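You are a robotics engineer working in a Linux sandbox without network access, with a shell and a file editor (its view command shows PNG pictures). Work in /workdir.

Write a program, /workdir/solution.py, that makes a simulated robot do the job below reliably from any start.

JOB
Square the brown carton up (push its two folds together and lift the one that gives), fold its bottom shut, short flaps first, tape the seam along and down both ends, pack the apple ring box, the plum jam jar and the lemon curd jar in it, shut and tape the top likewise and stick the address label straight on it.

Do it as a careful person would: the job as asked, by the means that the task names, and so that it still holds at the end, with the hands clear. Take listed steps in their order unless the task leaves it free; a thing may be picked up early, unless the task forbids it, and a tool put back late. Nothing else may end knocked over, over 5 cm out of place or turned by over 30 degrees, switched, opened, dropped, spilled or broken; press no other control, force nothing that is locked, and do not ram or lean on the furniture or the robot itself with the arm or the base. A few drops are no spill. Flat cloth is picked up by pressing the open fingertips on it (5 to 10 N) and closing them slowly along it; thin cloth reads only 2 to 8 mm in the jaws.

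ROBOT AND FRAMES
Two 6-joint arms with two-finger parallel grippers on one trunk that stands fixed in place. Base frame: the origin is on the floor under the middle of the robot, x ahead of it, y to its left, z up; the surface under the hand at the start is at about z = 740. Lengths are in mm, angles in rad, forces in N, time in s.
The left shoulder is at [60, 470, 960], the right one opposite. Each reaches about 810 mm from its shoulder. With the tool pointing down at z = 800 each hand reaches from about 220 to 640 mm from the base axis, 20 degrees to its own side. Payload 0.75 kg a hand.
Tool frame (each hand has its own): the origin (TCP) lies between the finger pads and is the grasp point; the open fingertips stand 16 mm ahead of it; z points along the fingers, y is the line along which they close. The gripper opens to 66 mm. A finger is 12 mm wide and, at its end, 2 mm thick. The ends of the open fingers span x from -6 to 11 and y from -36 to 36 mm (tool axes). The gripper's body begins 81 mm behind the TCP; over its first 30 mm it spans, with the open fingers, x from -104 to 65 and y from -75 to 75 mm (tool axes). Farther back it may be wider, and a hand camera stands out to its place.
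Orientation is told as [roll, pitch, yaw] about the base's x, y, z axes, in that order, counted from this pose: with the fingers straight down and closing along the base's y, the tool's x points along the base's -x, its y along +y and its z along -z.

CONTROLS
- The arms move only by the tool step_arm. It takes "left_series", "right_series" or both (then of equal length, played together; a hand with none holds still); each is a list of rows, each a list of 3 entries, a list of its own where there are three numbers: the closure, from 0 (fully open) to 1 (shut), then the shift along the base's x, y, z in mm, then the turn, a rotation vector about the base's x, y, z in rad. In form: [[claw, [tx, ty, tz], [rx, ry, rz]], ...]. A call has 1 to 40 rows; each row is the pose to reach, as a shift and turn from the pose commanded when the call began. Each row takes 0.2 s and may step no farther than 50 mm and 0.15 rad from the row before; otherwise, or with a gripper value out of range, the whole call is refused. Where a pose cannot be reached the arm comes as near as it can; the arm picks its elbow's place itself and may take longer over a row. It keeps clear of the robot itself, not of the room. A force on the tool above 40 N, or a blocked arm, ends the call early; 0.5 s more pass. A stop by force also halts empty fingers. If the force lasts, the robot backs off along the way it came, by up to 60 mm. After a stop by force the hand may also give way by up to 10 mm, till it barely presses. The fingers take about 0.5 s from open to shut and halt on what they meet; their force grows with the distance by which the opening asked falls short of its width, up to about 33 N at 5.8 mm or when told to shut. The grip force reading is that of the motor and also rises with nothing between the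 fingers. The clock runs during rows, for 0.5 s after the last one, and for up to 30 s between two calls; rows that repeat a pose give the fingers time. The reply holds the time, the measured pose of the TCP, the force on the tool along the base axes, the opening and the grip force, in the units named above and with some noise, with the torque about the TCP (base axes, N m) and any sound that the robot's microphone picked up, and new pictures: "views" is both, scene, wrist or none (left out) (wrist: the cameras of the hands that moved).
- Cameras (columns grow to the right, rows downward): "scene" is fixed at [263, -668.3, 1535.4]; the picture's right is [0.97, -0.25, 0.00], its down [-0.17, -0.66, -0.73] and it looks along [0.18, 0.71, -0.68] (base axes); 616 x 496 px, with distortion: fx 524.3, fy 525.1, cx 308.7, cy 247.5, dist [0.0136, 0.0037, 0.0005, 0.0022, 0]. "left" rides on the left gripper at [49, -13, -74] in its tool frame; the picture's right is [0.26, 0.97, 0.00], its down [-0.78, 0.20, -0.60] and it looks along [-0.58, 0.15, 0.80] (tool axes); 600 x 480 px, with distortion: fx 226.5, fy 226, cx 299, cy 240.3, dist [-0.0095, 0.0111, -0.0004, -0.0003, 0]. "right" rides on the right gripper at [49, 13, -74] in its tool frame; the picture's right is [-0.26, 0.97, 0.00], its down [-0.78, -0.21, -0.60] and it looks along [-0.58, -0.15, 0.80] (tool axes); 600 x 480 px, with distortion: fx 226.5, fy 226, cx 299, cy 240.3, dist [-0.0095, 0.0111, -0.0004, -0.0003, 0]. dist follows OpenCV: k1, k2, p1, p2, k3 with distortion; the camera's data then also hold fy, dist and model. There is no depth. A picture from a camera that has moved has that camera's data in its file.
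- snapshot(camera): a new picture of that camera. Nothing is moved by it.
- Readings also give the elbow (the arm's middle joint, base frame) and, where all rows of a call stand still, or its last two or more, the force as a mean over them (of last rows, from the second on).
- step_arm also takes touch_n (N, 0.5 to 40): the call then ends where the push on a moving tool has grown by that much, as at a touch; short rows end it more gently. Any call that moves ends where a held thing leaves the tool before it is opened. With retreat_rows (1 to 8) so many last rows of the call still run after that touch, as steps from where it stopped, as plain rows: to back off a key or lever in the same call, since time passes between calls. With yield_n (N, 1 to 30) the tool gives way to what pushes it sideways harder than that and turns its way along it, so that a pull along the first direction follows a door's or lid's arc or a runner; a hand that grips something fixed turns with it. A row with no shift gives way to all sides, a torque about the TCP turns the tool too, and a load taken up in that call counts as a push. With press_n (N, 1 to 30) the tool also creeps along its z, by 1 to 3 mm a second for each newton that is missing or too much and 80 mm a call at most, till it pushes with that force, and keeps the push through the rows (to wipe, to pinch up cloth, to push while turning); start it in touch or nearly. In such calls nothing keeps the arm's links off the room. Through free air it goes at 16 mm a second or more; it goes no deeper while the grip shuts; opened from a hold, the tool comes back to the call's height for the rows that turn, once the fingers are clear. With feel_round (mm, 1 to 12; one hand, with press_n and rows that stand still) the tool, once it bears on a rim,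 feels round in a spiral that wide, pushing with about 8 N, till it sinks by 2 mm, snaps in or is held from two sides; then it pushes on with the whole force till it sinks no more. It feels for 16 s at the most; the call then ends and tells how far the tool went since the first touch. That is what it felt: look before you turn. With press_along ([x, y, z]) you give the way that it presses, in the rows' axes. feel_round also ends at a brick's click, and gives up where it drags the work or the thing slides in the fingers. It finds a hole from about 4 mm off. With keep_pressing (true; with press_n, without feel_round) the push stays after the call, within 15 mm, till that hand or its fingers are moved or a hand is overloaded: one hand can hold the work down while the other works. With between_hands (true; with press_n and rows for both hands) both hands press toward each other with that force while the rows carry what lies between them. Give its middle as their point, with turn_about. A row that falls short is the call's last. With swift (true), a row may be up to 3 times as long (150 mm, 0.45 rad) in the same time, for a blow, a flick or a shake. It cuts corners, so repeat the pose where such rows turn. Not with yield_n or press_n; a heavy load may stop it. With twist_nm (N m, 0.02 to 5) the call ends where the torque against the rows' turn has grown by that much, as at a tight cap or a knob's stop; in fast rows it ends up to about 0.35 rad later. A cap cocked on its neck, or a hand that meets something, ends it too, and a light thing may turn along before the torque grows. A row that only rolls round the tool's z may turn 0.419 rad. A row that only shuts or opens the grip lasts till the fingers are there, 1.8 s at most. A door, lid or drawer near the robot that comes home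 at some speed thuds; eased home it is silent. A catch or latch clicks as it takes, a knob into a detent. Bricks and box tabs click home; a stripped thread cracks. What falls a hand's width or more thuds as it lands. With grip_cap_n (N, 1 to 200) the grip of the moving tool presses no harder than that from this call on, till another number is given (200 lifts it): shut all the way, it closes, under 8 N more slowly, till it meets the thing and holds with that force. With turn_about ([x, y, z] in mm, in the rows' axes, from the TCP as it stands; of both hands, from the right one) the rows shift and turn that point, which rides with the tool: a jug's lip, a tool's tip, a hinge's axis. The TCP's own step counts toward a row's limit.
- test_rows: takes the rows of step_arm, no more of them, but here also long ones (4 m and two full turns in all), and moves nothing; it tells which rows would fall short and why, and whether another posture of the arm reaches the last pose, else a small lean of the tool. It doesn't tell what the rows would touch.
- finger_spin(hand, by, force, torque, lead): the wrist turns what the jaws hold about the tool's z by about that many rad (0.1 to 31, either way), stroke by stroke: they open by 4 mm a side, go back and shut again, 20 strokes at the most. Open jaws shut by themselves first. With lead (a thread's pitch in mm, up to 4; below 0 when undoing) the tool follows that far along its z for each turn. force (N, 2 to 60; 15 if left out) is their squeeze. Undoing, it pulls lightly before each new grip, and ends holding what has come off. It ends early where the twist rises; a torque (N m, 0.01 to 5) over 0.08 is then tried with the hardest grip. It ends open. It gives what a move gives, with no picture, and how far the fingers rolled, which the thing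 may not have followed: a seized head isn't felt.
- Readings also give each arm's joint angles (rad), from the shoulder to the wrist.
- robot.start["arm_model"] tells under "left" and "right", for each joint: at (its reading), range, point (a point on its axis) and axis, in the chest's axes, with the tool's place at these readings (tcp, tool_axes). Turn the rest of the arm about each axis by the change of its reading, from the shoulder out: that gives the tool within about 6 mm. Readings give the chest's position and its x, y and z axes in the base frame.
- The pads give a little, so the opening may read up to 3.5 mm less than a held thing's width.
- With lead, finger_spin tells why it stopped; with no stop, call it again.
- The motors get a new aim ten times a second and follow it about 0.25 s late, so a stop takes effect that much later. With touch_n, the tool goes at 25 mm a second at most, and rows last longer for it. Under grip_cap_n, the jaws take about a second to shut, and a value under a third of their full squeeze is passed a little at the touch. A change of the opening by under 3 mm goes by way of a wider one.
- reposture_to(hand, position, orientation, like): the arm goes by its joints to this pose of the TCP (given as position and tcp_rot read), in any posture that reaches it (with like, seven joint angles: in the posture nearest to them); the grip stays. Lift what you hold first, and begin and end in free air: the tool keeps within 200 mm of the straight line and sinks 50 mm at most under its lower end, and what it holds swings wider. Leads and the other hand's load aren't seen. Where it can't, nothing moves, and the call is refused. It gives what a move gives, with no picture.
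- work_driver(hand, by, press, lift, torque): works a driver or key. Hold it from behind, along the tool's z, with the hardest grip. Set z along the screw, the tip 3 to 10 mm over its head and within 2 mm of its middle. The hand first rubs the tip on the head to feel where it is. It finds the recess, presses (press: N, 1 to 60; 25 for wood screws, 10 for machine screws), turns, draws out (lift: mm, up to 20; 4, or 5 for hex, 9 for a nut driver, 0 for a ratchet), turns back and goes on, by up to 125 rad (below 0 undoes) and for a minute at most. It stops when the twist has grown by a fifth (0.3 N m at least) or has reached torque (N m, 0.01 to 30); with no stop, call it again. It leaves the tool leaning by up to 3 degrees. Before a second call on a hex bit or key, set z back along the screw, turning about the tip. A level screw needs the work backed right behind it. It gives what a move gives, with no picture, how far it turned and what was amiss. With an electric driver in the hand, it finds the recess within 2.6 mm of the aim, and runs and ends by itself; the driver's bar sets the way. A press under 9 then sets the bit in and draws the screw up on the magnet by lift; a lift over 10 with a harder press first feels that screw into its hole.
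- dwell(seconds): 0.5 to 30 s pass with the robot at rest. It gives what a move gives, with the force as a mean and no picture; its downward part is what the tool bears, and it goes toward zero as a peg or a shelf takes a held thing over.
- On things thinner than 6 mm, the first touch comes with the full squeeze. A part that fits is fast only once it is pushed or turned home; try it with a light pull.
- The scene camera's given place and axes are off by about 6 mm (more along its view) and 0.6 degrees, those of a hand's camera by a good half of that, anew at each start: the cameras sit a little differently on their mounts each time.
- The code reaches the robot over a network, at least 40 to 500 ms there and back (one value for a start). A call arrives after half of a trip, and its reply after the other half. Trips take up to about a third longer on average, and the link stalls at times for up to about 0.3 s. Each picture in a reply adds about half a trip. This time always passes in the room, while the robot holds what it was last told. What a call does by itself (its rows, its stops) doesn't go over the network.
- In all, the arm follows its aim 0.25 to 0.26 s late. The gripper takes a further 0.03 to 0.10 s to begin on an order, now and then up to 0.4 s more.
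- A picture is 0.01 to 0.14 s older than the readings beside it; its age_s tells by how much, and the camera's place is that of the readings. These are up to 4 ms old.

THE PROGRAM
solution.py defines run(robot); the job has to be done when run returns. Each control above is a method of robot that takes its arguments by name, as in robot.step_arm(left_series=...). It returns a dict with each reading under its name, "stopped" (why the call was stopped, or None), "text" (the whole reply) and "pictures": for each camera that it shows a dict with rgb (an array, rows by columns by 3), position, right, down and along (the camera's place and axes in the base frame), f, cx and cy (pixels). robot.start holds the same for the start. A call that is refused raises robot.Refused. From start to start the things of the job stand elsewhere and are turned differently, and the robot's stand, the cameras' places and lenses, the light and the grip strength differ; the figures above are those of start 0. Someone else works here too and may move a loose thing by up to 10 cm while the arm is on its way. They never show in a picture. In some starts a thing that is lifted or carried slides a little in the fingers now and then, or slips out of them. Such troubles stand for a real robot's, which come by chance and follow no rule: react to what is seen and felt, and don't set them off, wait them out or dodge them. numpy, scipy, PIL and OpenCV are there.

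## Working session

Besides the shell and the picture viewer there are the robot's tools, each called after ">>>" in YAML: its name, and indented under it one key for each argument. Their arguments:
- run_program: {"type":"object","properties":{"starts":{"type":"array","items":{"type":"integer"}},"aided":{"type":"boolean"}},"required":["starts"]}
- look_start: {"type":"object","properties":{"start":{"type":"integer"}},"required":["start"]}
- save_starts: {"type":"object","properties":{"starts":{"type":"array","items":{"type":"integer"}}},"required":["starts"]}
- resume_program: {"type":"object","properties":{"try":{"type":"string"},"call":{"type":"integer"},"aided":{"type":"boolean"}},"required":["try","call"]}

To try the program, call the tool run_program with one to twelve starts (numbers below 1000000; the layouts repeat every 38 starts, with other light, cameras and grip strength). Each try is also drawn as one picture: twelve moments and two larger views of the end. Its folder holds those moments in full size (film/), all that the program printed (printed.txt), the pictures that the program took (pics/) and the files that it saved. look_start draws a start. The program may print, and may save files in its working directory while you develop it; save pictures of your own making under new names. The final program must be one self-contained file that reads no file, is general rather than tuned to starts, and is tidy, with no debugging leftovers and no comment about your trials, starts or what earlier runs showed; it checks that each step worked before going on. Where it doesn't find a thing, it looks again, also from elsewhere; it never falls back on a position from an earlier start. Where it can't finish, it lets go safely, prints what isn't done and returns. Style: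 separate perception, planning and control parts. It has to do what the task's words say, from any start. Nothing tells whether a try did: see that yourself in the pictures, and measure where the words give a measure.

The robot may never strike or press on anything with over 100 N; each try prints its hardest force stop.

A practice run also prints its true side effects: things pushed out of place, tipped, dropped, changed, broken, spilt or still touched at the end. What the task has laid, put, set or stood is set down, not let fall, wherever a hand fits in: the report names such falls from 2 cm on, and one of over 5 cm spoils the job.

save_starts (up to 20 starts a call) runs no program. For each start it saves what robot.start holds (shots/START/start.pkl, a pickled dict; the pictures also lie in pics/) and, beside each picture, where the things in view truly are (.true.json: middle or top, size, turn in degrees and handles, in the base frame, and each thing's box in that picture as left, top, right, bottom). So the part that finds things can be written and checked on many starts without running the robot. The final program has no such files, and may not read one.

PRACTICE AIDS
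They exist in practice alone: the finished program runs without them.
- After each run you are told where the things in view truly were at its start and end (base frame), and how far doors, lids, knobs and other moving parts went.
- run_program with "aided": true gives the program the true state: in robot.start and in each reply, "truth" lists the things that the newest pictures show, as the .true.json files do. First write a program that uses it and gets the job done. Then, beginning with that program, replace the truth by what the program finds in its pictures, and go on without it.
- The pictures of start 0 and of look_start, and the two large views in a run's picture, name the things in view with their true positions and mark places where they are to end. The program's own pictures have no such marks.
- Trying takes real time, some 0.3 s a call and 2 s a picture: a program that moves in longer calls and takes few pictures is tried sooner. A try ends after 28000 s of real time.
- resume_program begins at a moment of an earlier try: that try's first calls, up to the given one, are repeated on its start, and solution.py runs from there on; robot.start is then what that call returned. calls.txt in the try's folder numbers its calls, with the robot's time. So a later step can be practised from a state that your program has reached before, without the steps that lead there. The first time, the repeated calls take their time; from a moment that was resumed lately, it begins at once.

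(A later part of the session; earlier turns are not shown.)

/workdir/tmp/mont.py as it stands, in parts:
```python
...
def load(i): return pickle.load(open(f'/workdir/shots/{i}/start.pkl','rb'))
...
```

```bash
cd /workdir; python3 - <<'E'
import json
for i in range(38):
    for c in ('scene','left','right'):
        for t in json.load(open(f'shots/{i}/pics/000_{c}.true.json'))['things']:
            if t['name'] in('blue tape gun','label feeder','leaflet'): print(i,c,t)
E
mkdir -p dev; cat > dev/base0.py <<'E'
import numpy as np, cv2, json, pickle, os, time
from scipy.spatial.transform import Rotation as Rot
R0=np.diag([-1.,1,-1])
def rpy(r): return Rot.from_euler('xyz',r).as_matrix()@R0
def rv(R): return Rot.from_matrix(R).as_rotvec()
def ex(v): return Rot.from_rotvec(v).as_matrix()
def Rz(a): return ex([0,0,np.radians(a)])
def Ry(a): return ex([0,np.radians(a),0])
def Rx(a): return ex([np.radians(a),0,0])
class B:
    def __init__(s,robot):
        s.r=robot; s.o=robot.start; s.g={'left':0,'right':0}
    def pose(s,h): return np.array(s.o[h+'_position']),rpy(s.o[h+'_tcp_rot'])
    def go(s,views=None,step=40,**T):
        n=1;D={}
        for h,(p,R) in T.items():
            p0,Ra=s.pose(h); d=np.array(p)-p0; w=rv(R@Ra.T); D[h]=(d,w)
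            n=max(n,int(np.ceil(max(np.linalg.norm(d)/step,np.linalg.norm(w)/0.13))))
        kw={h+'_series':[[s.g[h],list(map(float,d*(i+1)/n)),list(map(float,w*(i+1)/n))] for i in range(n)] for h,(d,w) in D.items()}
        if views: kw['views']=views
        s.o=s.r.step_arm(**kw)
        for h,(p,R) in T.items():
            p1,R1=s.pose(h); print(h,'err',np.round(p1-p,1),np.round(np.degrees(rv(R1@R.T)),1),s.o[h+'_wrist_force'],s.o['stopped'])
        return s.o
E
cat dev/base0.py > solution.py; cat >> solution.py <<'E'
def run(robot):
    b=B(robot)
    print(os.getcwd(), os.listdir('.'), os.path.exists('/workdir/dev'))
    print([m for m in dir(robot)])
    o=b.go(views='both',right=([400,-480,1000],R0),left=([450,230,1000],R0))
    print(o['text']); print(o.keys()); print(json.dumps(o.get('truth')))
    o=b.go(views='wrist',right=([450,-480,930],Ry(25)@R0),left=([520,230,930],Ry(25)@R0))
    o=b.go(views='wrist',right=([550,-480,900],Ry(25)@R0),left=([440,230,900],Ry(-20)@R0))
    o=b.go(views='wrist',right=([500,-400,900],Rz(-90)@R0),left=([560,130,900],Rz(90)@R0))
    o=b.go(views='wrist',right=([500,-560,900],Rz(90)@R0),left=([500,300,950],R0))
    print(json.dumps(o.get('truth')))
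    o=b.go(views='both',right=([600,-150,980],Ry(-25)@R0))
E
```

```text
1 scene {'name': 'label feeder', 'centre': [523.0, 258.0, 777.0], 'size': [120.0, 118.0, 75.0], 'yaw': -89.0, 'tilt': 0, 'foot_top_z': [740.0, 815.0], 'box': [297, 164, 354, 220]}
1 left {'name': 'label feeder', 'centre': [523.0, 258.0, 777.0], 'size': [120.0, 118.0, 75.0], 'yaw': -89.0, 'tilt': 0, 'foot_top_z': [740.0, 815.0], 'box': [263, 202, 335, 272]}
1 right {'name': 'label feeder', 'centre': [523.0, 258.0, 777.0], 'size': [120.0, 118.0, 75.0], 'yaw': -89.0, 'tilt': 0, 'foot_top_z': [740.0, 815.0], 'box': [465, 168, 587, 201]}
2 scene {'name': 'label feeder', 'centre': [537.0, 199.0, 777.0], 'size': [120.0, 118.0, 75.0], 'yaw': -94.0, 'tilt': 0, 'foot_top_z': [740.0, 815.0], 'box': [133, 317, 239, 423]}
2 left {'name': 'label feeder', 'centre': [537.0, 199.0, 777.0], 'size': [120.0, 118.0, 75.0], 'yaw': -94.0, 'tilt': 0, 'foot_top_z': [740.0, 815.0], 'box': [263, 215, 347, 297]}
2 right {'name': 'label feeder', 'centre': [537.0, 199.0, 777.0], 'size': [120.0, 118.0, 75.0], 'yaw': -94.0, 'tilt': 0, 'foot_top_z': [740.0, 815.0], 'box': [504, 117, 611, 178]}
3 scene {'name': 'label feeder', 'centre': [572.0, 194.0, 777.0], 'size': [120.0, 118.0, 75.0], 'yaw': -96.0, 'tilt': 0, 'foot_top_z': [740.0, 815.0], 'box': [205, 292, 272, 357]}
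3 left {'name': 'label feeder', 'centre': [572.0, 194.0, 777.0], 'size': [120.0, 118.0, 75.0], 'yaw': -96.0, 'tilt': 0, 'foot_top_z': [740.0, 815.0], 'box': [230, 203, 318, 291]}
3 right {'name': 'label feeder', 'centre': [572.0, 194.0, 777.0], 'size': [120.0, 118.0, 75.0], 'yaw': -96.0, 'tilt': 0, 'foot_top_z': [740.0, 815.0], 'box': [497, 180, 583, 194]}
5 scene {'name': 'label feeder', 'centre': [617.0, 295.0, 777.0], 'size': [120.0, 118.0, 75.0], 'yaw': -96.0, 'tilt': 0, 'foot_top_z': [740.0, 815.0], 'box': [334, 165, 396, 219]}
5 left {'name': 'label feeder', 'centre': [617.0, 295.0, 777.0], 'size': [120.0, 118.0, 75.0], 'yaw': -96.0, 'tilt': 0, 'foot_top_z': [740.0, 815.0], 'box': [174, 205, 245, 289]}
5 right {'name': 'label feeder', 'centre': [617.0, 295.0, 777.0], 'size': [120.0, 118.0, 75.0], 'yaw': -96.0, 'tilt': 0, 'foot_top_z': [740.0, 815.0], 'box': [481, 272, 549, 289]}
7 scene {'name': 'label feeder', 'centre': [580.0, 102.0, 777.0], 'size': [120.0, 118.0, 75.0], 'yaw': -87.0, 'tilt': 0, 'foot_top_z': [740.0, 815.0], 'box': [330, 147, 388, 205]}
7 left {'name': 'label feeder', 'centre': [580.0, 102.0, 777.0], 'size': [120.0, 118.0, 75.0], 'yaw': -87.0, 'tilt': 0, 'foot_top_z': [740.0, 815.0], 'box': [263, 223, 342, 299]}
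7 right {'name': 'label feeder', 'centre': [580.0, 102.0, 777.0], 'size': [120.0, 118.0, 75.0], 'yaw': -87.0, 'tilt': 0, 'foot_top_z': [740.0, 815.0], 'box': [532, 157, 570, 164]}
8 scene {'name': 'label feeder', 'centre': [585.0, 122.0, 777.0], 'size': [120.0, 118.0, 75.0], 'yaw': -82.0, 'tilt': 0, 'foot_top_z': [740.0, 815.0], 'box': [107, 250, 154, 320]}
8 scene {'name': 'blue tape gun', 'centre': [453.0, -519.0, 769.0], 'size': [307.0, 125.0, 58.0], 'yaw': 17.0, 'tilt': 0, 'foot_top_z': [740.0, 798.0], 'handles': [[369.0, -563.0, 769.0]], 'box': [335, 93, 459, 140]}
8 left {'name': 'label feeder', 'centre': [585.0, 122.0, 777.0], 'size': [120.0, 118.0, 75.0], 'yaw': -82.0, 'tilt': 0, 'foot_top_z': [740.0, 815.0], 'box': [176, 196, 257, 279]}
8 left {'name': 'blue tape gun', 'centre': [453.0, -519.0, 769.0], 'size': [307.0, 125.0, 58.0], 'yaw': 17.0, 'tilt': 0, 'foot_top_z': [740.0, 798.0], 'handles': [[369.0, -563.0, 769.0]]}
8 right {'name': 'label feeder', 'centre': [585.0, 122.0, 777.0], 'size': [120.0, 118.0, 75.0], 'yaw': -82.0, 'tilt': 0, 'foot_top_z': [740.0, 815.0], 'box': [495, 128, 610, 210]}
8 right {'name': 'blue tape gun', 'centre': [453.0, -519.0, 769.0], 'size': [307.0, 125.0, 58.0], 'yaw': 17.0, 'tilt': 0, 'foot_top_z': [740.0, 798.0], 'handles': [[369.0, -563.0, 769.0]], 'box': [-14, 114, 189, 254]}
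11 scene {'name': 'leaflet', 'centre': [792.0, -205.0, 873.0], 'size': [420.0, 193.0, 265.0], 'yaw': -92.0, 'tilt': 0, 'foot_top_z': [740.0, 1005.0], 'box': [123, 78, 294, 270]}
11 scene {'name': 'label feeder', 'centre': [654.0, 139.0, 777.0], 'size': [120.0, 118.0, 75.0], 'yaw': -57.0, 'tilt': 0, 'foot_top_z': [740.0, 815.0], 'box': [155, 267, 223, 343]}
11 left {'name': 'leaflet', 'centre': [792.0, -205.0, 873.0], 'size': [420.0, 193.0, 265.0], 'yaw': -92.0, 'tilt': 0, 'foot_top_z': [740.0, 1005.0], 'box': [36, 252, 212, 438]}
11 left {'name': 'label feeder', 'centre': [654.0, 139.0, 777.0], 'size': [120.0, 118.0, 75.0], 'yaw': -57.0, 'tilt': 0, 'foot_top_z': [740.0, 815.0], 'box': [230, 244, 302, 312]}
11 right {'name': 'leaflet', 'centre': [792.0, -205.0, 873.0], 'size': [420.0, 193.0, 265.0], 'yaw': -92.0, 'tilt': 0, 'foot_top_z': [740.0, 1005.0], 'box': [198, 287, 485, 486]}
11 right {'name': 'label feeder', 'centre': [654.0, 139.0, 777.0], 'size': [120.0, 118.0, 75.0], 'yaw': -57.0, 'tilt': 0, 'foot_top_z': [740.0, 815.0], 'box': [488, 277, 562, 314]}
13 scene {'name': 'label feeder', 'centre': [549.0, 193.0, 777.0], 'size': [120.0, 118.0, 75.0], 'yaw': -92.0, 'tilt': 0, 'foot_top_z': [740.0, 815.0], 'box': [268, 154, 346, 222]}
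13 left {'name': 'label feeder', 'centre': [549.0, 193.0, 777.0], 'size': [120.0, 118.0, 75.0], 'yaw': -92.0, 'tilt': 0, 'foot_top_z': [740.0, 815.0], 'box': [233, 193, 321, 281]}
13 right {'name': 'label feeder', 'centre': [549.0, 193.0, 777.0], 'size': [120.0, 118.0, 75.0], 'yaw': -92.0, 'tilt': 0, 'foot_top_z': [740.0, 815.0], 'box': [475, 154, 609, 197]}
14 scene {'name': 'label feeder', 'centre': [456.0, 240.0, 777.0], 'size': [120.0, 118.0, 75.0], 'yaw': -74.0, 'tilt': 0, 'foot_top_z': [740.0, 815.0], 'box': [229, 170, 299, 237]}
14 scene {'name': 'leaflet', 'centre': [701.0, -161.0, 873.0], 'size': [420.0, 193.0, 265.0], 'yaw': -95.0, 'tilt': 0, 'foot_top_z': [740.0, 1005.0], 'box': [382, 92, 612, 324]}
14 left {'name': 'label feeder', 'centre': [456.0, 240.0, 777.0], 'size': [120.0, 118.0, 75.0], 'yaw': -74.0, 'tilt': 0, 'foot_top_z': [740.0, 815.0], 'box': [288, 193, 363, 264]}
14 left {'name': 'leaflet', 'centre': [701.0, -161.0, 873.0], 'size': [420.0, 193.0, 265.0], 'yaw': -95.0, 'tilt': 0, 'foot_top_z': [740.0, 1005.0], 'box': [-17, 187, 223, 419]}
14 right {'name': 'label feeder', 'centre': [456.0, 240.0, 777.0], 'size': [120.0, 118.0, 75.0], 'yaw': -74.0, 'tilt': 0, 'foot_top_z': [740.0, 815.0], 'box': [509, 109, 611, 189]}
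14 right {'name': 'leaflet', 'centre': [701.0, -161.0, 873.0], 'size': [420.0, 193.0, 265.0], 'yaw': -95.0, 'tilt': 0, 'foot_top_z': [740.0, 1005.0], 'box': [168, 268, 435, 484]}
15 scene {'name': 'label feeder', 'centre': [582.0, 95.0, 777.0], 'size': [120.0, 118.0, 75.0], 'yaw': -96.0, 'tilt': 0, 'foot_top_z': [740.0, 815.0], 'box': [265, 173, 329, 236]}
15 left {'name': 'label feeder', 'centre': [582.0, 95.0, 777.0], 'size': [120.0, 118.0, 75.0], 'yaw': -96.0, 'tilt': 0, 'foot_top_z': [740.0, 815.0], 'box': [206, 235, 296, 322]}
15 right {'name': 'label feeder', 'centre': [582.0, 95.0, 777.0], 'size': [120.0, 118.0, 75.0], 'yaw': -96.0, 'tilt': 0, 'foot_top_z': [740.0, 815.0]}
17 scene {'name': 'label feeder', 'centre': [626.0, 185.0, 777.0], 'size': [120.0, 118.0, 75.0], 'yaw': -63.0, 'tilt': 0, 'foot_top_z': [740.0, 815.0], 'box': [256, 162, 327, 225]}
17 left {'name': 'label feeder', 'centre': [626.0, 185.0, 777.0], 'size': [120.0, 118.0, 75.0], 'yaw': -63.0, 'tilt': 0, 'foot_top_z': [740.0, 815.0], 'box': [259, 254, 340, 333]}
17 right {'name': 'label feeder', 'centre': [626.0, 185.0, 777.0], 'size': [120.0, 118.0, 75.0], 'yaw': -63.0, 'tilt': 0, 'foot_top_z': [740.0, 815.0], 'box': [493, 272, 517, 285]}
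18 scene {'name': 'label feeder', 'centre': [593.0, 187.0, 777.0], 'size': [120.0, 118.0, 75.0], 'yaw': -84.0, 'tilt': 0, 'foot_top_z': [740.0, 815.0], 'box': [94, 338, 214, 459]}
18 left {'name': 'label feeder', 'centre': [593.0, 187.0, 777.0], 'size': [120.0, 118.0, 75.0], 'yaw': -84.0, 'tilt': 0, 'foot_top_z': [740.0, 815.0], 'box': [271, 231, 343, 299]}
18 right {'name': 'label feeder', 'centre': [593.0, 187.0, 777.0], 'size': [120.0, 118.0, 75.0], 'yaw': -84.0, 'tilt': 0, 'foot_top_z': [740.0, 815.0], 'box': [522, 184, 539, 189]}
19 scene {'name': 'label feeder', 'centre': [604.0, 174.0, 777.0], 'size': [120.0, 118.0, 75.0], 'yaw': -53.0, 'tilt': 0, 'foot_top_z': [740.0, 815.0], 'box': [294, 156, 362, 218]}
19 left {'name': 'label feeder', 'centre': [604.0, 174.0, 777.0], 'size': [120.0, 118.0, 75.0], 'yaw': -53.0, 'tilt': 0, 'foot_top_z': [740.0, 815.0], 'box': [238, 256, 318, 332]}
19 right {'name': 'label feeder', 'centre': [604.0, 174.0, 777.0], 'size': [120.0, 118.0, 75.0], 'yaw': -53.0, 'tilt': 0, 'foot_top_z': [740.0, 815.0], 'box': [493, 258, 543, 278]}
20 scene {'name': 'label feeder', 'centre': [581.0, 172.0, 777.0], 'size': [120.0, 118.0, 75.0], 'yaw': -83.0, 'tilt': 0, 'foot_top_z': [740.0, 815.0], 'box': [269, 165, 341, 234]}
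20 left {'name': 'label feeder', 'centre': [581.0, 172.0, 777.0], 'size': [120.0, 118.0, 75.0], 'yaw': -83.0, 'tilt': 0, 'foot_top_z': [740.0, 815.0], 'box': [233, 218, 326, 302]}
20 right {'name': 'label feeder', 'centre': [581.0, 172.0, 777.0], 'size': [120.0, 118.0, 75.0], 'yaw': -83.0, 'tilt': 0, 'foot_top_z': [740.0, 815.0], 'box': [484, 173, 547, 187]}
21 scene {'name': 'label feeder', 'centre': [499.0, 249.0, 777.0], 'size': [120.0, 118.0, 75.0], 'yaw': -83.0, 'tilt': 0, 'foot_top_z': [740.0, 815.0], 'box': [35, 321, 180, 458]}
21 left {'name': 'label feeder', 'centre': [499.0, 249.0, 777.0], 'size': [120.0, 118.0, 75.0], 'yaw': -83.0, 'tilt': 0, 'foot_top_z': [740.0, 815.0], 'box': [273, 182, 347, 255]}
21 right {'name': 'label feeder', 'centre': [499.0, 249.0, 777.0], 'size': [120.0, 118.0, 75.0], 'yaw': -83.0, 'tilt': 0, 'foot_top_z': [740.0, 815.0], 'box': [466, 146, 574, 243]}
22 scene {'name': 'label feeder', 'centre': [644.0, 234.0, 777.0], 'size': [120.0, 118.0, 75.0], 'yaw': -98.0, 'tilt': 0, 'foot_top_z': [740.0, 815.0], 'box': [320, 181, 369, 231]}
22 left {'name': 'label feeder', 'centre': [644.0, 234.0, 777.0], 'size': [120.0, 118.0, 75.0], 'yaw': -98.0, 'tilt': 0, 'foot_top_z': [740.0, 815.0], 'box': [226, 227, 300, 300]}
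22 right {'name': 'label feeder', 'centre': [644.0, 234.0, 777.0], 'size': [120.0, 118.0, 75.0], 'yaw': -98.0, 'tilt': 0, 'foot_top_z': [740.0, 815.0], 'box': [425, 250, 524, 313]}
24 scene {'name': 'label feeder', 'centre': [538.0, 296.0, 777.0], 'size': [120.0, 118.0, 75.0], 'yaw': -83.0, 'tilt': 0, 'foot_top_z': [740.0, 815.0], 'box': [265, 175, 319, 229]}
24 left {'name': 'label feeder', 'centre': [538.0, 296.0, 777.0], 'size': [120.0, 118.0, 75.0], 'yaw': -83.0, 'tilt': 0, 'foot_top_z': [740.0, 815.0], 'box': [263, 208, 348, 288]}
24 right {'name': 'label feeder', 'centre': [538.0, 296.0, 777.0], 'size': [120.0, 118.0, 75.0], 'yaw': -83.0, 'tilt': 0, 'foot_top_z': [740.0, 815.0], 'box': [538, 184, 596, 200]}
25 scene {'name': 'label feeder', 'centre': [593.0, 234.0, 777.0], 'size': [120.0, 118.0, 75.0], 'yaw': -86.0, 'tilt': 0, 'foot_top_z': [740.0, 815.0], 'box': [287, 140, 352, 202]}
25 left {'name': 'label feeder', 'centre': [593.0, 234.0, 777.0], 'size': [120.0, 118.0, 75.0], 'yaw': -86.0, 'tilt': 0, 'foot_top_z': [740.0, 815.0], 'box': [239, 215, 308, 285]}
25 right {'name': 'label feeder', 'centre': [593.0, 234.0, 777.0], 'size': [120.0, 118.0, 75.0], 'yaw': -86.0, 'tilt': 0, 'foot_top_z': [740.0, 815.0], 'box': [563, 184, 608, 196]}
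26 scene {'name': 'label feeder', 'centre': [558.0, 118.0, 777.0], 'size': [120.0, 118.0, 75.0], 'yaw': -120.0, 'tilt': 0, 'foot_top_z': [740.0, 815.0], 'box': [312, 172, 367, 228]}
26 left {'name': 'label feeder', 'centre': [558.0, 118.0, 777.0], 'size': [120.0, 118.0, 75.0], 'yaw': -120.0, 'tilt': 0, 'foot_top_z': [740.0, 815.0], 'box': [193, 220, 290, 314]}
26 right {'name': 'label feeder', 'centre': [558.0, 118.0, 777.0], 'size': [120.0, 118.0, 75.0], 'yaw': -120.0, 'tilt': 0, 'foot_top_z': [740.0, 815.0], 'box': [466, 248, 509, 265]}
27 scene {'name': 'label feeder', 'centre': [630.0, 288.0, 777.0], 'size': [120.0, 118.0, 75.0], 'yaw': -86.0, 'tilt': 0, 'foot_top_z': [740.0, 815.0], 'box': [38, 290, 154, 390]}
27 left {'name': 'label feeder', 'centre': [630.0, 288.0, 777.0], 'size': [120.0, 118.0, 75.0], 'yaw': -86.0, 'tilt': 0, 'foot_top_z': [740.0, 815.0], 'box': [204, 232, 280, 309]}
27 right {'name': 'label feeder', 'centre': [630.0, 288.0, 777.0], 'size': [120.0, 118.0, 75.0], 'yaw': -86.0, 'tilt': 0, 'foot_top_z': [740.0, 815.0], 'box': [482, 270, 562, 299]}
28 scene {'name': 'label feeder', 'centre': [505.0, 154.0, 777.0], 'size': [120.0, 118.0, 75.0], 'yaw': -65.0, 'tilt': 0, 'foot_top_z': [740.0, 815.0], 'box': [273, 168, 342, 234]}
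28 left {'name': 'label feeder', 'centre': [505.0, 154.0, 777.0], 'size': [120.0, 118.0, 75.0], 'yaw': -65.0, 'tilt': 0, 'foot_top_z': [740.0, 815.0], 'box': [271, 206, 363, 300]}
28 right {'name': 'label feeder', 'centre': [505.0, 154.0, 777.0], 'size': [120.0, 118.0, 75.0], 'yaw': -65.0, 'tilt': 0, 'foot_top_z': [740.0, 815.0], 'box': [434, 170, 490, 194]}
29 scene {'name': 'label feeder', 'centre': [558.0, 188.0, 777.0], 'size': [120.0, 118.0, 75.0], 'yaw': -90.0, 'tilt': 0, 'foot_top_z': [740.0, 815.0], 'box': [295, 163, 361, 223]}
29 left {'name': 'label feeder', 'centre': [558.0, 188.0, 777.0], 'size': [120.0, 118.0, 75.0], 'yaw': -90.0, 'tilt': 0, 'foot_top_z': [740.0, 815.0], 'box': [255, 230, 332, 306]}
29 right {'name': 'label feeder', 'centre': [558.0, 188.0, 777.0], 'size': [120.0, 118.0, 75.0], 'yaw': -90.0, 'tilt': 0, 'foot_top_z': [740.0, 815.0]}
31 scene {'name': 'label feeder', 'centre': [603.0, 181.0, 777.0], 'size': [120.0, 118.0, 75.0], 'yaw': -90.0, 'tilt': 0, 'foot_top_z': [740.0, 815.0], 'box': [297, 157, 359, 217]}
31 left {'name': 'label feeder', 'centre': [603.0, 181.0, 777.0], 'size': [120.0, 118.0, 75.0], 'yaw': -90.0, 'tilt': 0, 'foot_top_z': [740.0, 815.0], 'box': [272, 260, 355, 340]}
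31 right {'name': 'label feeder', 'centre': [603.0, 181.0, 777.0], 'size': [120.0, 118.0, 75.0], 'yaw': -90.0, 'tilt': 0, 'foot_top_z': [740.0, 815.0], 'box': [487, 267, 498, 277]}
33 scene {'name': 'label feeder', 'centre': [612.0, 145.0, 777.0], 'size': [120.0, 118.0, 75.0], 'yaw': -78.0, 'tilt': 0, 'foot_top_z': [740.0, 815.0], 'box': [326, 153, 393, 215]}
33 left {'name': 'label feeder', 'centre': [612.0, 145.0, 777.0], 'size': [120.0, 118.0, 75.0], 'yaw': -78.0, 'tilt': 0, 'foot_top_z': [740.0, 815.0], 'box': [220, 248, 289, 314]}
33 right {'name': 'label feeder', 'centre': [612.0, 145.0, 777.0], 'size': [120.0, 118.0, 75.0], 'yaw': -78.0, 'tilt': 0, 'foot_top_z': [740.0, 815.0], 'box': [496, 266, 510, 283]}
34 scene {'name': 'label feeder', 'centre': [590.0, 231.0, 777.0], 'size': [120.0, 118.0, 75.0], 'yaw': -94.0, 'tilt': 0, 'foot_top_z': [740.0, 815.0], 'box': [156, 346, 232, 433]}
34 left {'name': 'label feeder', 'centre': [590.0, 231.0, 777.0], 'size': [120.0, 118.0, 75.0], 'yaw': -94.0, 'tilt': 0, 'foot_top_z': [740.0, 815.0], 'box': [252, 211, 330, 288]}
34 right {'name': 'label feeder', 'centre': [590.0, 231.0, 777.0], 'size': [120.0, 118.0, 75.0], 'yaw': -94.0, 'tilt': 0, 'foot_top_z': [740.0, 815.0]}
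35 scene {'name': 'label feeder', 'centre': [557.0, 256.0, 777.0], 'size': [120.0, 118.0, 75.0], 'yaw': -92.0, 'tilt': 0, 'foot_top_z': [740.0, 815.0], 'box': [275, 165, 336, 226]}
35 left {'name': 'label feeder', 'centre': [557.0, 256.0, 777.0], 'size': [120.0, 118.0, 75.0], 'yaw': -92.0, 'tilt': 0, 'foot_top_z': [740.0, 815.0], 'box': [276, 225, 350, 296]}
35 right {'name': 'label feeder', 'centre': [557.0, 256.0, 777.0], 'size': [120.0, 118.0, 75.0], 'yaw': -92.0, 'tilt': 0, 'foot_top_z': [740.0, 815.0], 'box': [543, 154, 609, 188]}
```

>>> run_program:
  starts: [0]
  aided: true

```text
start 0: the program ran to its end; ended at 21 s after 6 calls; force stops 0; side effects: none; picture: runs/004_start0/film.png
truly, at the start (base frame, mm): brown carton middle [465.0, -14.0, 744.0], turned -89.0 degrees; apple ring box middle [408.0, 199.0, 771.0], turned 111.0 degrees; brown carton inside top [422.0, -15.0, 825.0], turned -89.0 degrees; plum jam jar middle [296.0, 109.0, 775.0], turned 28.0 degrees; lemon curd jar middle [309.0, 197.0, 775.0], turned 20.0 degrees; address label middle [569.0, 248.0, 815.0], turned -124.0 degrees; brown carton left bottom flap middle [379.0, 9.0, 750.0], turned to 0.0 degrees (shut 90.0, open 0.0); brown carton front bottom flap middle [376.0, -16.0, 744.0], turned to 0.0 degrees (shut 90.0, open 0.0); brown carton back bottom flap middle [379.0, -176.0, 753.0], turned to 0.0 degrees (shut 90.0, open 0.0); brown carton left wall middle [464.0, 11.0, 750.0], turned to 2.0 degrees (shut 90.0, open 0.0); brown carton right bottom flap middle [383.0, -201.0, 747.0], turned to -0.0 degrees (shut 90.0, open 0.0); brown carton back wall middle [467.0, -174.0, 753.0], turned to 178.0 degrees (shut 90.0, open 0.0); brown carton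 right wall middle [468.0, -199.0, 747.0], turned to 2.0 degrees (shut 90.0, open 0.0); brown carton left top flap middle [549.0, 13.0, 750.0], turned to 0.0 degrees (shut 90.0, open 0.0); brown carton front top flap middle [553.0, -12.0, 744.0], turned to 0.0 degrees (shut 90.0, open 0.0); brown carton back top flap middle [556.0, -172.0, 753.0], turned to 0.0 degrees (shut 90.0, open 0.0)
truly, at the end (base frame, mm): brown carton middle [465.0, -14.0, 744.0], turned -89.0 degrees; apple ring box middle [408.0, 199.0, 771.0], turned 111.0 degrees; plum jam jar middle [296.0, 109.0, 775.0], turned 28.0 degrees; lemon curd jar middle [309.0, 197.0, 775.0], turned 20.0 degrees; address label middle [569.0, 248.0, 815.0], turned -124.0 degrees; label feeder middle [590.0, 233.0, 777.0], turned -124.0 degrees; brown carton back top flap middle [556.0, -172.0, 753.0], turned to 0.0 degrees (shut 90.0, open 0.0); brown carton right top flap middle [553.0, -198.0, 747.0], turned to -0.0 degrees (shut 90.0, open 0.0); leaflet middle [797.0, -163.0, 873.0], turned -91.0 degrees; brown carton back wall middle [467.0, -174.0, 753.0], turned to 178.0 degrees (shut 90.0, open 0.0); brown carton right wall middle [468.0, -199.0, 747.0], turned to 2.0 degrees (shut 90.0, open 0.0); brown carton front top flap middle [553.0, -12.0, 744.0], turned to 0.0 degrees (shut 90.0, open 0.0); brown carton left top flap middle [549.0, 13.0, 750.0], turned to 0.0 degrees (shut 90.0, open 0.0); brown carton left wall middle [464.0, 11.0, 750.0], turned to 2.0 degrees (shut 90.0, open 0.0); brown carton back bottom flap middle [379.0, -176.0, 753.0], turned to 0.0 degrees (shut 90.0, open 0.0); brown carton right bottom flap middle [383.0, -201.0, 747.0], turned to -0.0 degrees (shut 90.0, open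 0.0)
truly, parts that move: brown carton left bottom flap turns from 90 (shut) to 0 (open) degrees: 0 at the start, 0 to 0 on the way, 0 at the end; brown carton front bottom flap turns from 90 (shut) to 0 (open) degrees: 0 at the start, 0 to 0 on the way, 0 at the end; brown carton back bottom flap turns from 90 (shut) to 0 (open) degrees: 0 at the start, 0 to 0 on the way, 0 at the end; brown carton left wall turns from 90 (shut) to 0 (open) degrees: 2 at the start, 2 to 2 on the way, 2 at the end; brown carton right bottom flap turns from 90 (shut) to 0 (open) degrees: -0 at the start, -0 to -0 on the way, -0 at the end; brown carton back wall turns from 90 (shut) to 0 (open) degrees: 178 at the start, 178 to 178 on the way, 178 at the end; brown carton right wall turns from 90 (shut) to 0 (open) degrees: 2 at the start, 2 to 2 on the way, 2 at the end; brown carton left top flap turns from 90 (shut) to 0 (open) degrees: 0 at the start, 0 to 0 on the way, 0 at the end
size": [54.0, 54.0, 70.0], "yaw": 28.0, "tilt": 0, "foot_top_z": [740.0, 810.0]}, {"name": "lemon curd jar", "centre": [309.0, 197.0, 775.0], "size": [54.0, 54.0, 70.0], "yaw": 20.0, "tilt": 0, "foot_top_z": [740.0, 810.0]}, {"name": "address label", "centre": [569.0, 248.0, 815.0], "size": [76.0, 114.0, 0.0], "yaw": -124.0, "tilt": 0, "foot_top_z": [814.0, 816.0]}, {"name": "blue tape gun", "centre": [487.0, -477.0, 769.0], "size": [307.0, 125.0, 58.0], "yaw": 19.0, "tilt": 0, "foot_top_z": [740.0, 798.0], "handles": [[404.0, -523.0, 769.0]]}, {"name": "label feeder", "centre": [590.0, 233.0, 777.0], "size": [120.0, 118.0, 75.0], "yaw": -124.0, "tilt": 0, "foot_top_z": [740.0, 815.0]}, {"name": "brown carton left top flap", "centre": [549.0, 13.0, 750.0], "handles": [[581.0, 13.0, 750.0]], "moves": "turns",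 "axis": [-0.02, 1.0, -0.03], "pivot": [508.0, 12.0, 750.0], "now": 0.0, "shut_open": [90.0, 0.0]}, {"name": "brown carton left wall", "centre": [464.0, 11.0, 750.0], "moves": "turns", "axis": [-1.0, -0.02, 0.0], "pivot": [466.0, -69.0, 751.0], "now": 2.0, "shut_open": [90.0, 0.0]}, {"name": "brown carton left bottom flap", "centre": [379.0, 9.0, 750.0], "handles": [[347.0, -17.0, 751.0]], "moves": "turns", "axis": [0.02, -1.0, 0.03], "pivot": [420.0, 10.0, 750.0], "now": 0.0, "shut_open": [90.0, 0.0]}, {"name": "brown carton front top flap", "centre": [553.0, -12.0, 744.0], "handles": [[586.0, -12.0, 744.0]], "moves": "turns", "axis": [0.02, -1.0, 0.0], "pivot": [513.0, -13.0, 744.0], "now": 0.0, "shut_open": [90.0, 0.0]}, {"name": "brown carton right wall", "centre": [468.0, -199.0, 747.0], "moves": "turns", "axis": [-1.0, -0.02, 0.0], "pivot": [466.0, -119.0, 745.0], "now": 2.0, "shut_open": [90.0, 0.0]}, {"name": "brown carton front bottom flap", "centre": [376.0, -16.0, 744.0], "handles": [[343.0, 18.0, 744.0]], "moves": "turns", "axis": [-0.02, 1.0, 0.0], "pivot": [416.0, -15.0, 744.0], "now": 0.0, "shut_open": [90.0, 0.0]}, {"name": "brown carton right top flap", "centre": [553.0, -198.0, 747.0], "handles": [[585.0, -197.0, 747.0]], "moves": "turns", "axis": [0.02, -1.0, 0.03], "pivot": [512.0, -198.0, 747.0], "now": -0.0, "shut_open": [90.0, 0.0]}, {"name": "brown carton right bottom flap", "centre": [383.0, -201.0, 747.0], "handles": [[350.0, -176.0, 746.0]], "moves": "turns", "axis": [-0.02, 1.0, -0.03], "pivot": [424.0, -200.0, 747.0], "now": -0.0, "shut_open": [90.0, 0.0]}]
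right err [ 1.9 -0.3 -2.7] [-1.9  1.4  0.1] [-7.7, -5.0, -1.7] None
```

```bash
cd /workdir/runs/004_start0; ls . pics film; cut -c1-400 printed.txt | head -60; cat calls.txt | cut -c1-200
```

```text
.:
calls.txt
film
film.png
pics
printed.txt
solution.py

film:
00_0s.png
01_0s.png
02_3s.png
03_3s.png
04_11s.png
05_11s.png
06_17s.png
07_17s.png
08_21s.png
09_21s.png
10_21s.png
11_21s.png

pics:
000_left.json
000_left.png
000_right.json
000_right.png
000_scene.json
000_scene.png
001_left.json
001_left.png
001_right.json
001_right.png
001_scene.json
001_scene.png
002_left.json
002_left.png
002_right.json
002_right.png
003_left.json
003_left.png
003_right.json
003_right.png
004_left.json
004_left.png
004_right.json
004_right.png
006_left.json
006_left.png
006_right.json
006_right.png
008_right.json
008_right.png
008_scene.json
008_scene.png
/workdir/runs/004_start0 ['.link', 'solution.py', 'printed.txt', 'pics'] True
['Refused', '__class__', '__delattr__', '__dict__', '__dir__', '__doc__', '__eq__', '__firstlineno__', '__format__', '__ge__', '__getattr__', '__getattribute__', '__getstate__', '__gt__', '__hash__', '__init__', '__init_subclass__', '__le__', '__lt__', '__module__', '__ne__', '__new__', '__reduce__', '__reduce_ex__', '__repr__', '__setattr__', '__sizeof__', '__static_attributes__', '__str__', '__s
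right err [-3.9 -0.9  3.6] [ 0.8  0.8 -0. ] [-3.4, -0.3, -1.2] None
left err [-3.5  2.3 -1.7] [ 0.   0.6 -0.1] [-4.9, 2.1, -1.9] None
time: 3.1
left_position: [446.5, 232.3, 998.3]
left_tcp_rot: [0.0, 0.01, -0.002]
left_wrist_force: [-4.9, 2.1, -1.9]
left_moment: [0.13, 0.1, -0.03]
left_finger_gap: 66.0
left_grasp_force: 0.1
left_joint angles: [0.55, 0.342, 0.0, 1.311, 0.005, 1.497, 0.546]
left_elbow: [194.6, 389.4, 1222.0]
right_position: [396.1, -480.9, 1003.6]
right_tcp_rot: [0.014, 0.014, 0.0]
right_wrist_force: [-3.4, -0.3, -1.2]
right_moment: [-0.02, 0.11, 0.0]
right_finger_gap: 66.0
right_grasp_force: 0.0
right_joint angles: [-0.04, -0.047, 0.0, 1.819, 0.014, 1.386, -0.044]
right_elbow: [104.7, -472.8, 1261.5]
left joints allow a turn about the tool's z of: [3.491, -2.443]
right joints allow a turn about the tool's z of: [2.967, -2.967]
chest position: [-0.1, 0.1, 960.0]
chest axes: [[1.0, 0.0, 0.0], [0.0, 1.0, 0.0], [0.0, 0.0, 1.0]]
dict_keys(['stopped', 'text', 'time', 'left_position', 'left_tcp_rot', 'left_wrist_force', 'left_moment', 'left_finger_gap', 'left_grasp_force', 'left_joint angles', 'left_elbow', 'right_position', 'right_tcp_rot', 'right_wrist_force', 'right_moment', 'right_finger_gap', 'right_grasp_force', 'right_joint angles', 'right_elbow', "left joints allow a turn about the tool's z of", "right joints allow 
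[{"name": "brown carton", "centre": [465.0, -14.0, 744.0], "size": [210.0, 96.0, 4.0], "yaw": -89.0, "tilt": 0, "foot_top_z": [742.0, 745.0]}, {"name": "apple ring box", "centre": [408.0, 199.0, 771.0], "size": [115.0, 50.0, 62.0], "yaw": 111.0, "tilt": 0, "foot_top_z": [740.0, 802.0]}, {"name": "brown carton inside", "top": [422.0, -15.0, 825.0], "size": [198.0, 148.0], "yaw": -89.0}, {"name": "p
right err [ 0.9 -0.8 -0.5] [ 0.3 -0.7 -0.4] [-6.0, -0.1, -1.2] None
left err [-5.2  0.2 -0.2] [ 0.2 -1.7  0.3] [0.3, -0.2, -0.4] None
right err [ 0.4  0.4 -1.7] [0.2 0.1 0.1] [-9.6, 0.0, -0.7] None
left err [-2.3  0.8 -1.8] [ 0.5  0.6 -0.5] [3.5, -2.4, 0.0] None
right err [ 4.2 -5.6 -6.4] [1.  3.6 7. ] [6.2, 0.9, -1.8] None
left err [-16.1  11.4   1.4] [  5.1  -1.6 -11.3] [-2.6, 0.7, 0.2] None
right err [-2.9  2.1  5.7] [ 0.5  3.3 -0.1] [-3.8, 0.9, -1.0] None
left err [ 4.9 -1.9 -3.1] [-1.1  2.6  0.7] [5.4, -2.7, 0.4] None
[{"name": "brown carton", "centre": [465.0, -14.0, 744.0], "size": [210.0, 96.0, 4.0], "yaw": -89.0, "tilt": 0, "foot_top_z": [742.0, 745.0]}, {"name": "apple ring box", "centre": [408.0, 199.0, 771.0], "size": [115.0, 50.0, 62.0], "yaw": 111.0, "tilt": 0, "foot_top_z": [740.0, 802.0]}, {"name": "brown carton inside", "top": [422.0, -15.0, 825.0], "size": [198.0, 148.0], "yaw": -89.0}, {"name": "p
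right err [ 1.9 -0.3 -2.7] [-1.9  1.4  0.1] [-7.7, -5.0, -1.7] None
1 3.1 s step_arm
2 5.3 s step_arm
3 7.7 s step_arm
4 11.1 s step_arm
5 17.0 s step_arm
6 20.6 s step_arm
```

```bash
cd /workdir; cat > tmp/grid.py <<'E'
#!/usr/bin/env python3
# usage: grid.py out cols scale files...   (wrist pictures are turned upright)
import sys,cv2,numpy as np,os
out,cols,sc=sys.argv[1],int(sys.argv[2]),float(sys.argv[3])
ims=[]
for f in sys.argv[4:]:
    im=cv2.imread(f)
    if im is None: print('missing',f); continue
    b=os.path.basename(f)
    if ('_left' in b or '_right' in b): im=im[::-1,::-1].copy()
    im=cv2.resize(im,None,fx=sc,fy=sc,interpolation=cv2.INTER_CUBIC if sc>1 else cv2.INTER_AREA)
    cv2.putText(im,b[:-4],(4,16),0,0.55,(0,255,255),1,cv2.LINE_AA)
    ims.append(im)
H=max(i.shape[0] for i in ims);W=max(i.shape[1] for i in ims)
ims=[cv2.copyMakeBorder(i,0,H-i.shape[0],0,W-i.shape[1],0) for i in ims]
while len(ims)%cols: ims.append(np.zeros_like(ims[0]))
cv2.imwrite(out,np.vstack([np.hstack(ims[k:k+cols]) for k in range(0,len(ims),cols)]))
E
chmod +x tmp/grid.py; P=runs/004_start0/pics; tmp/grid.py tmp/a.png 2 1.4 $P/001_right.png $P/002_right.png $P/003_right.png $P/004_right.png; tmp/grid.py tmp/b.png 2 1.4 $P/002_left.png $P/003_left.png $P/004_left.png $P/008_right.png
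```

```text
(no output)
```

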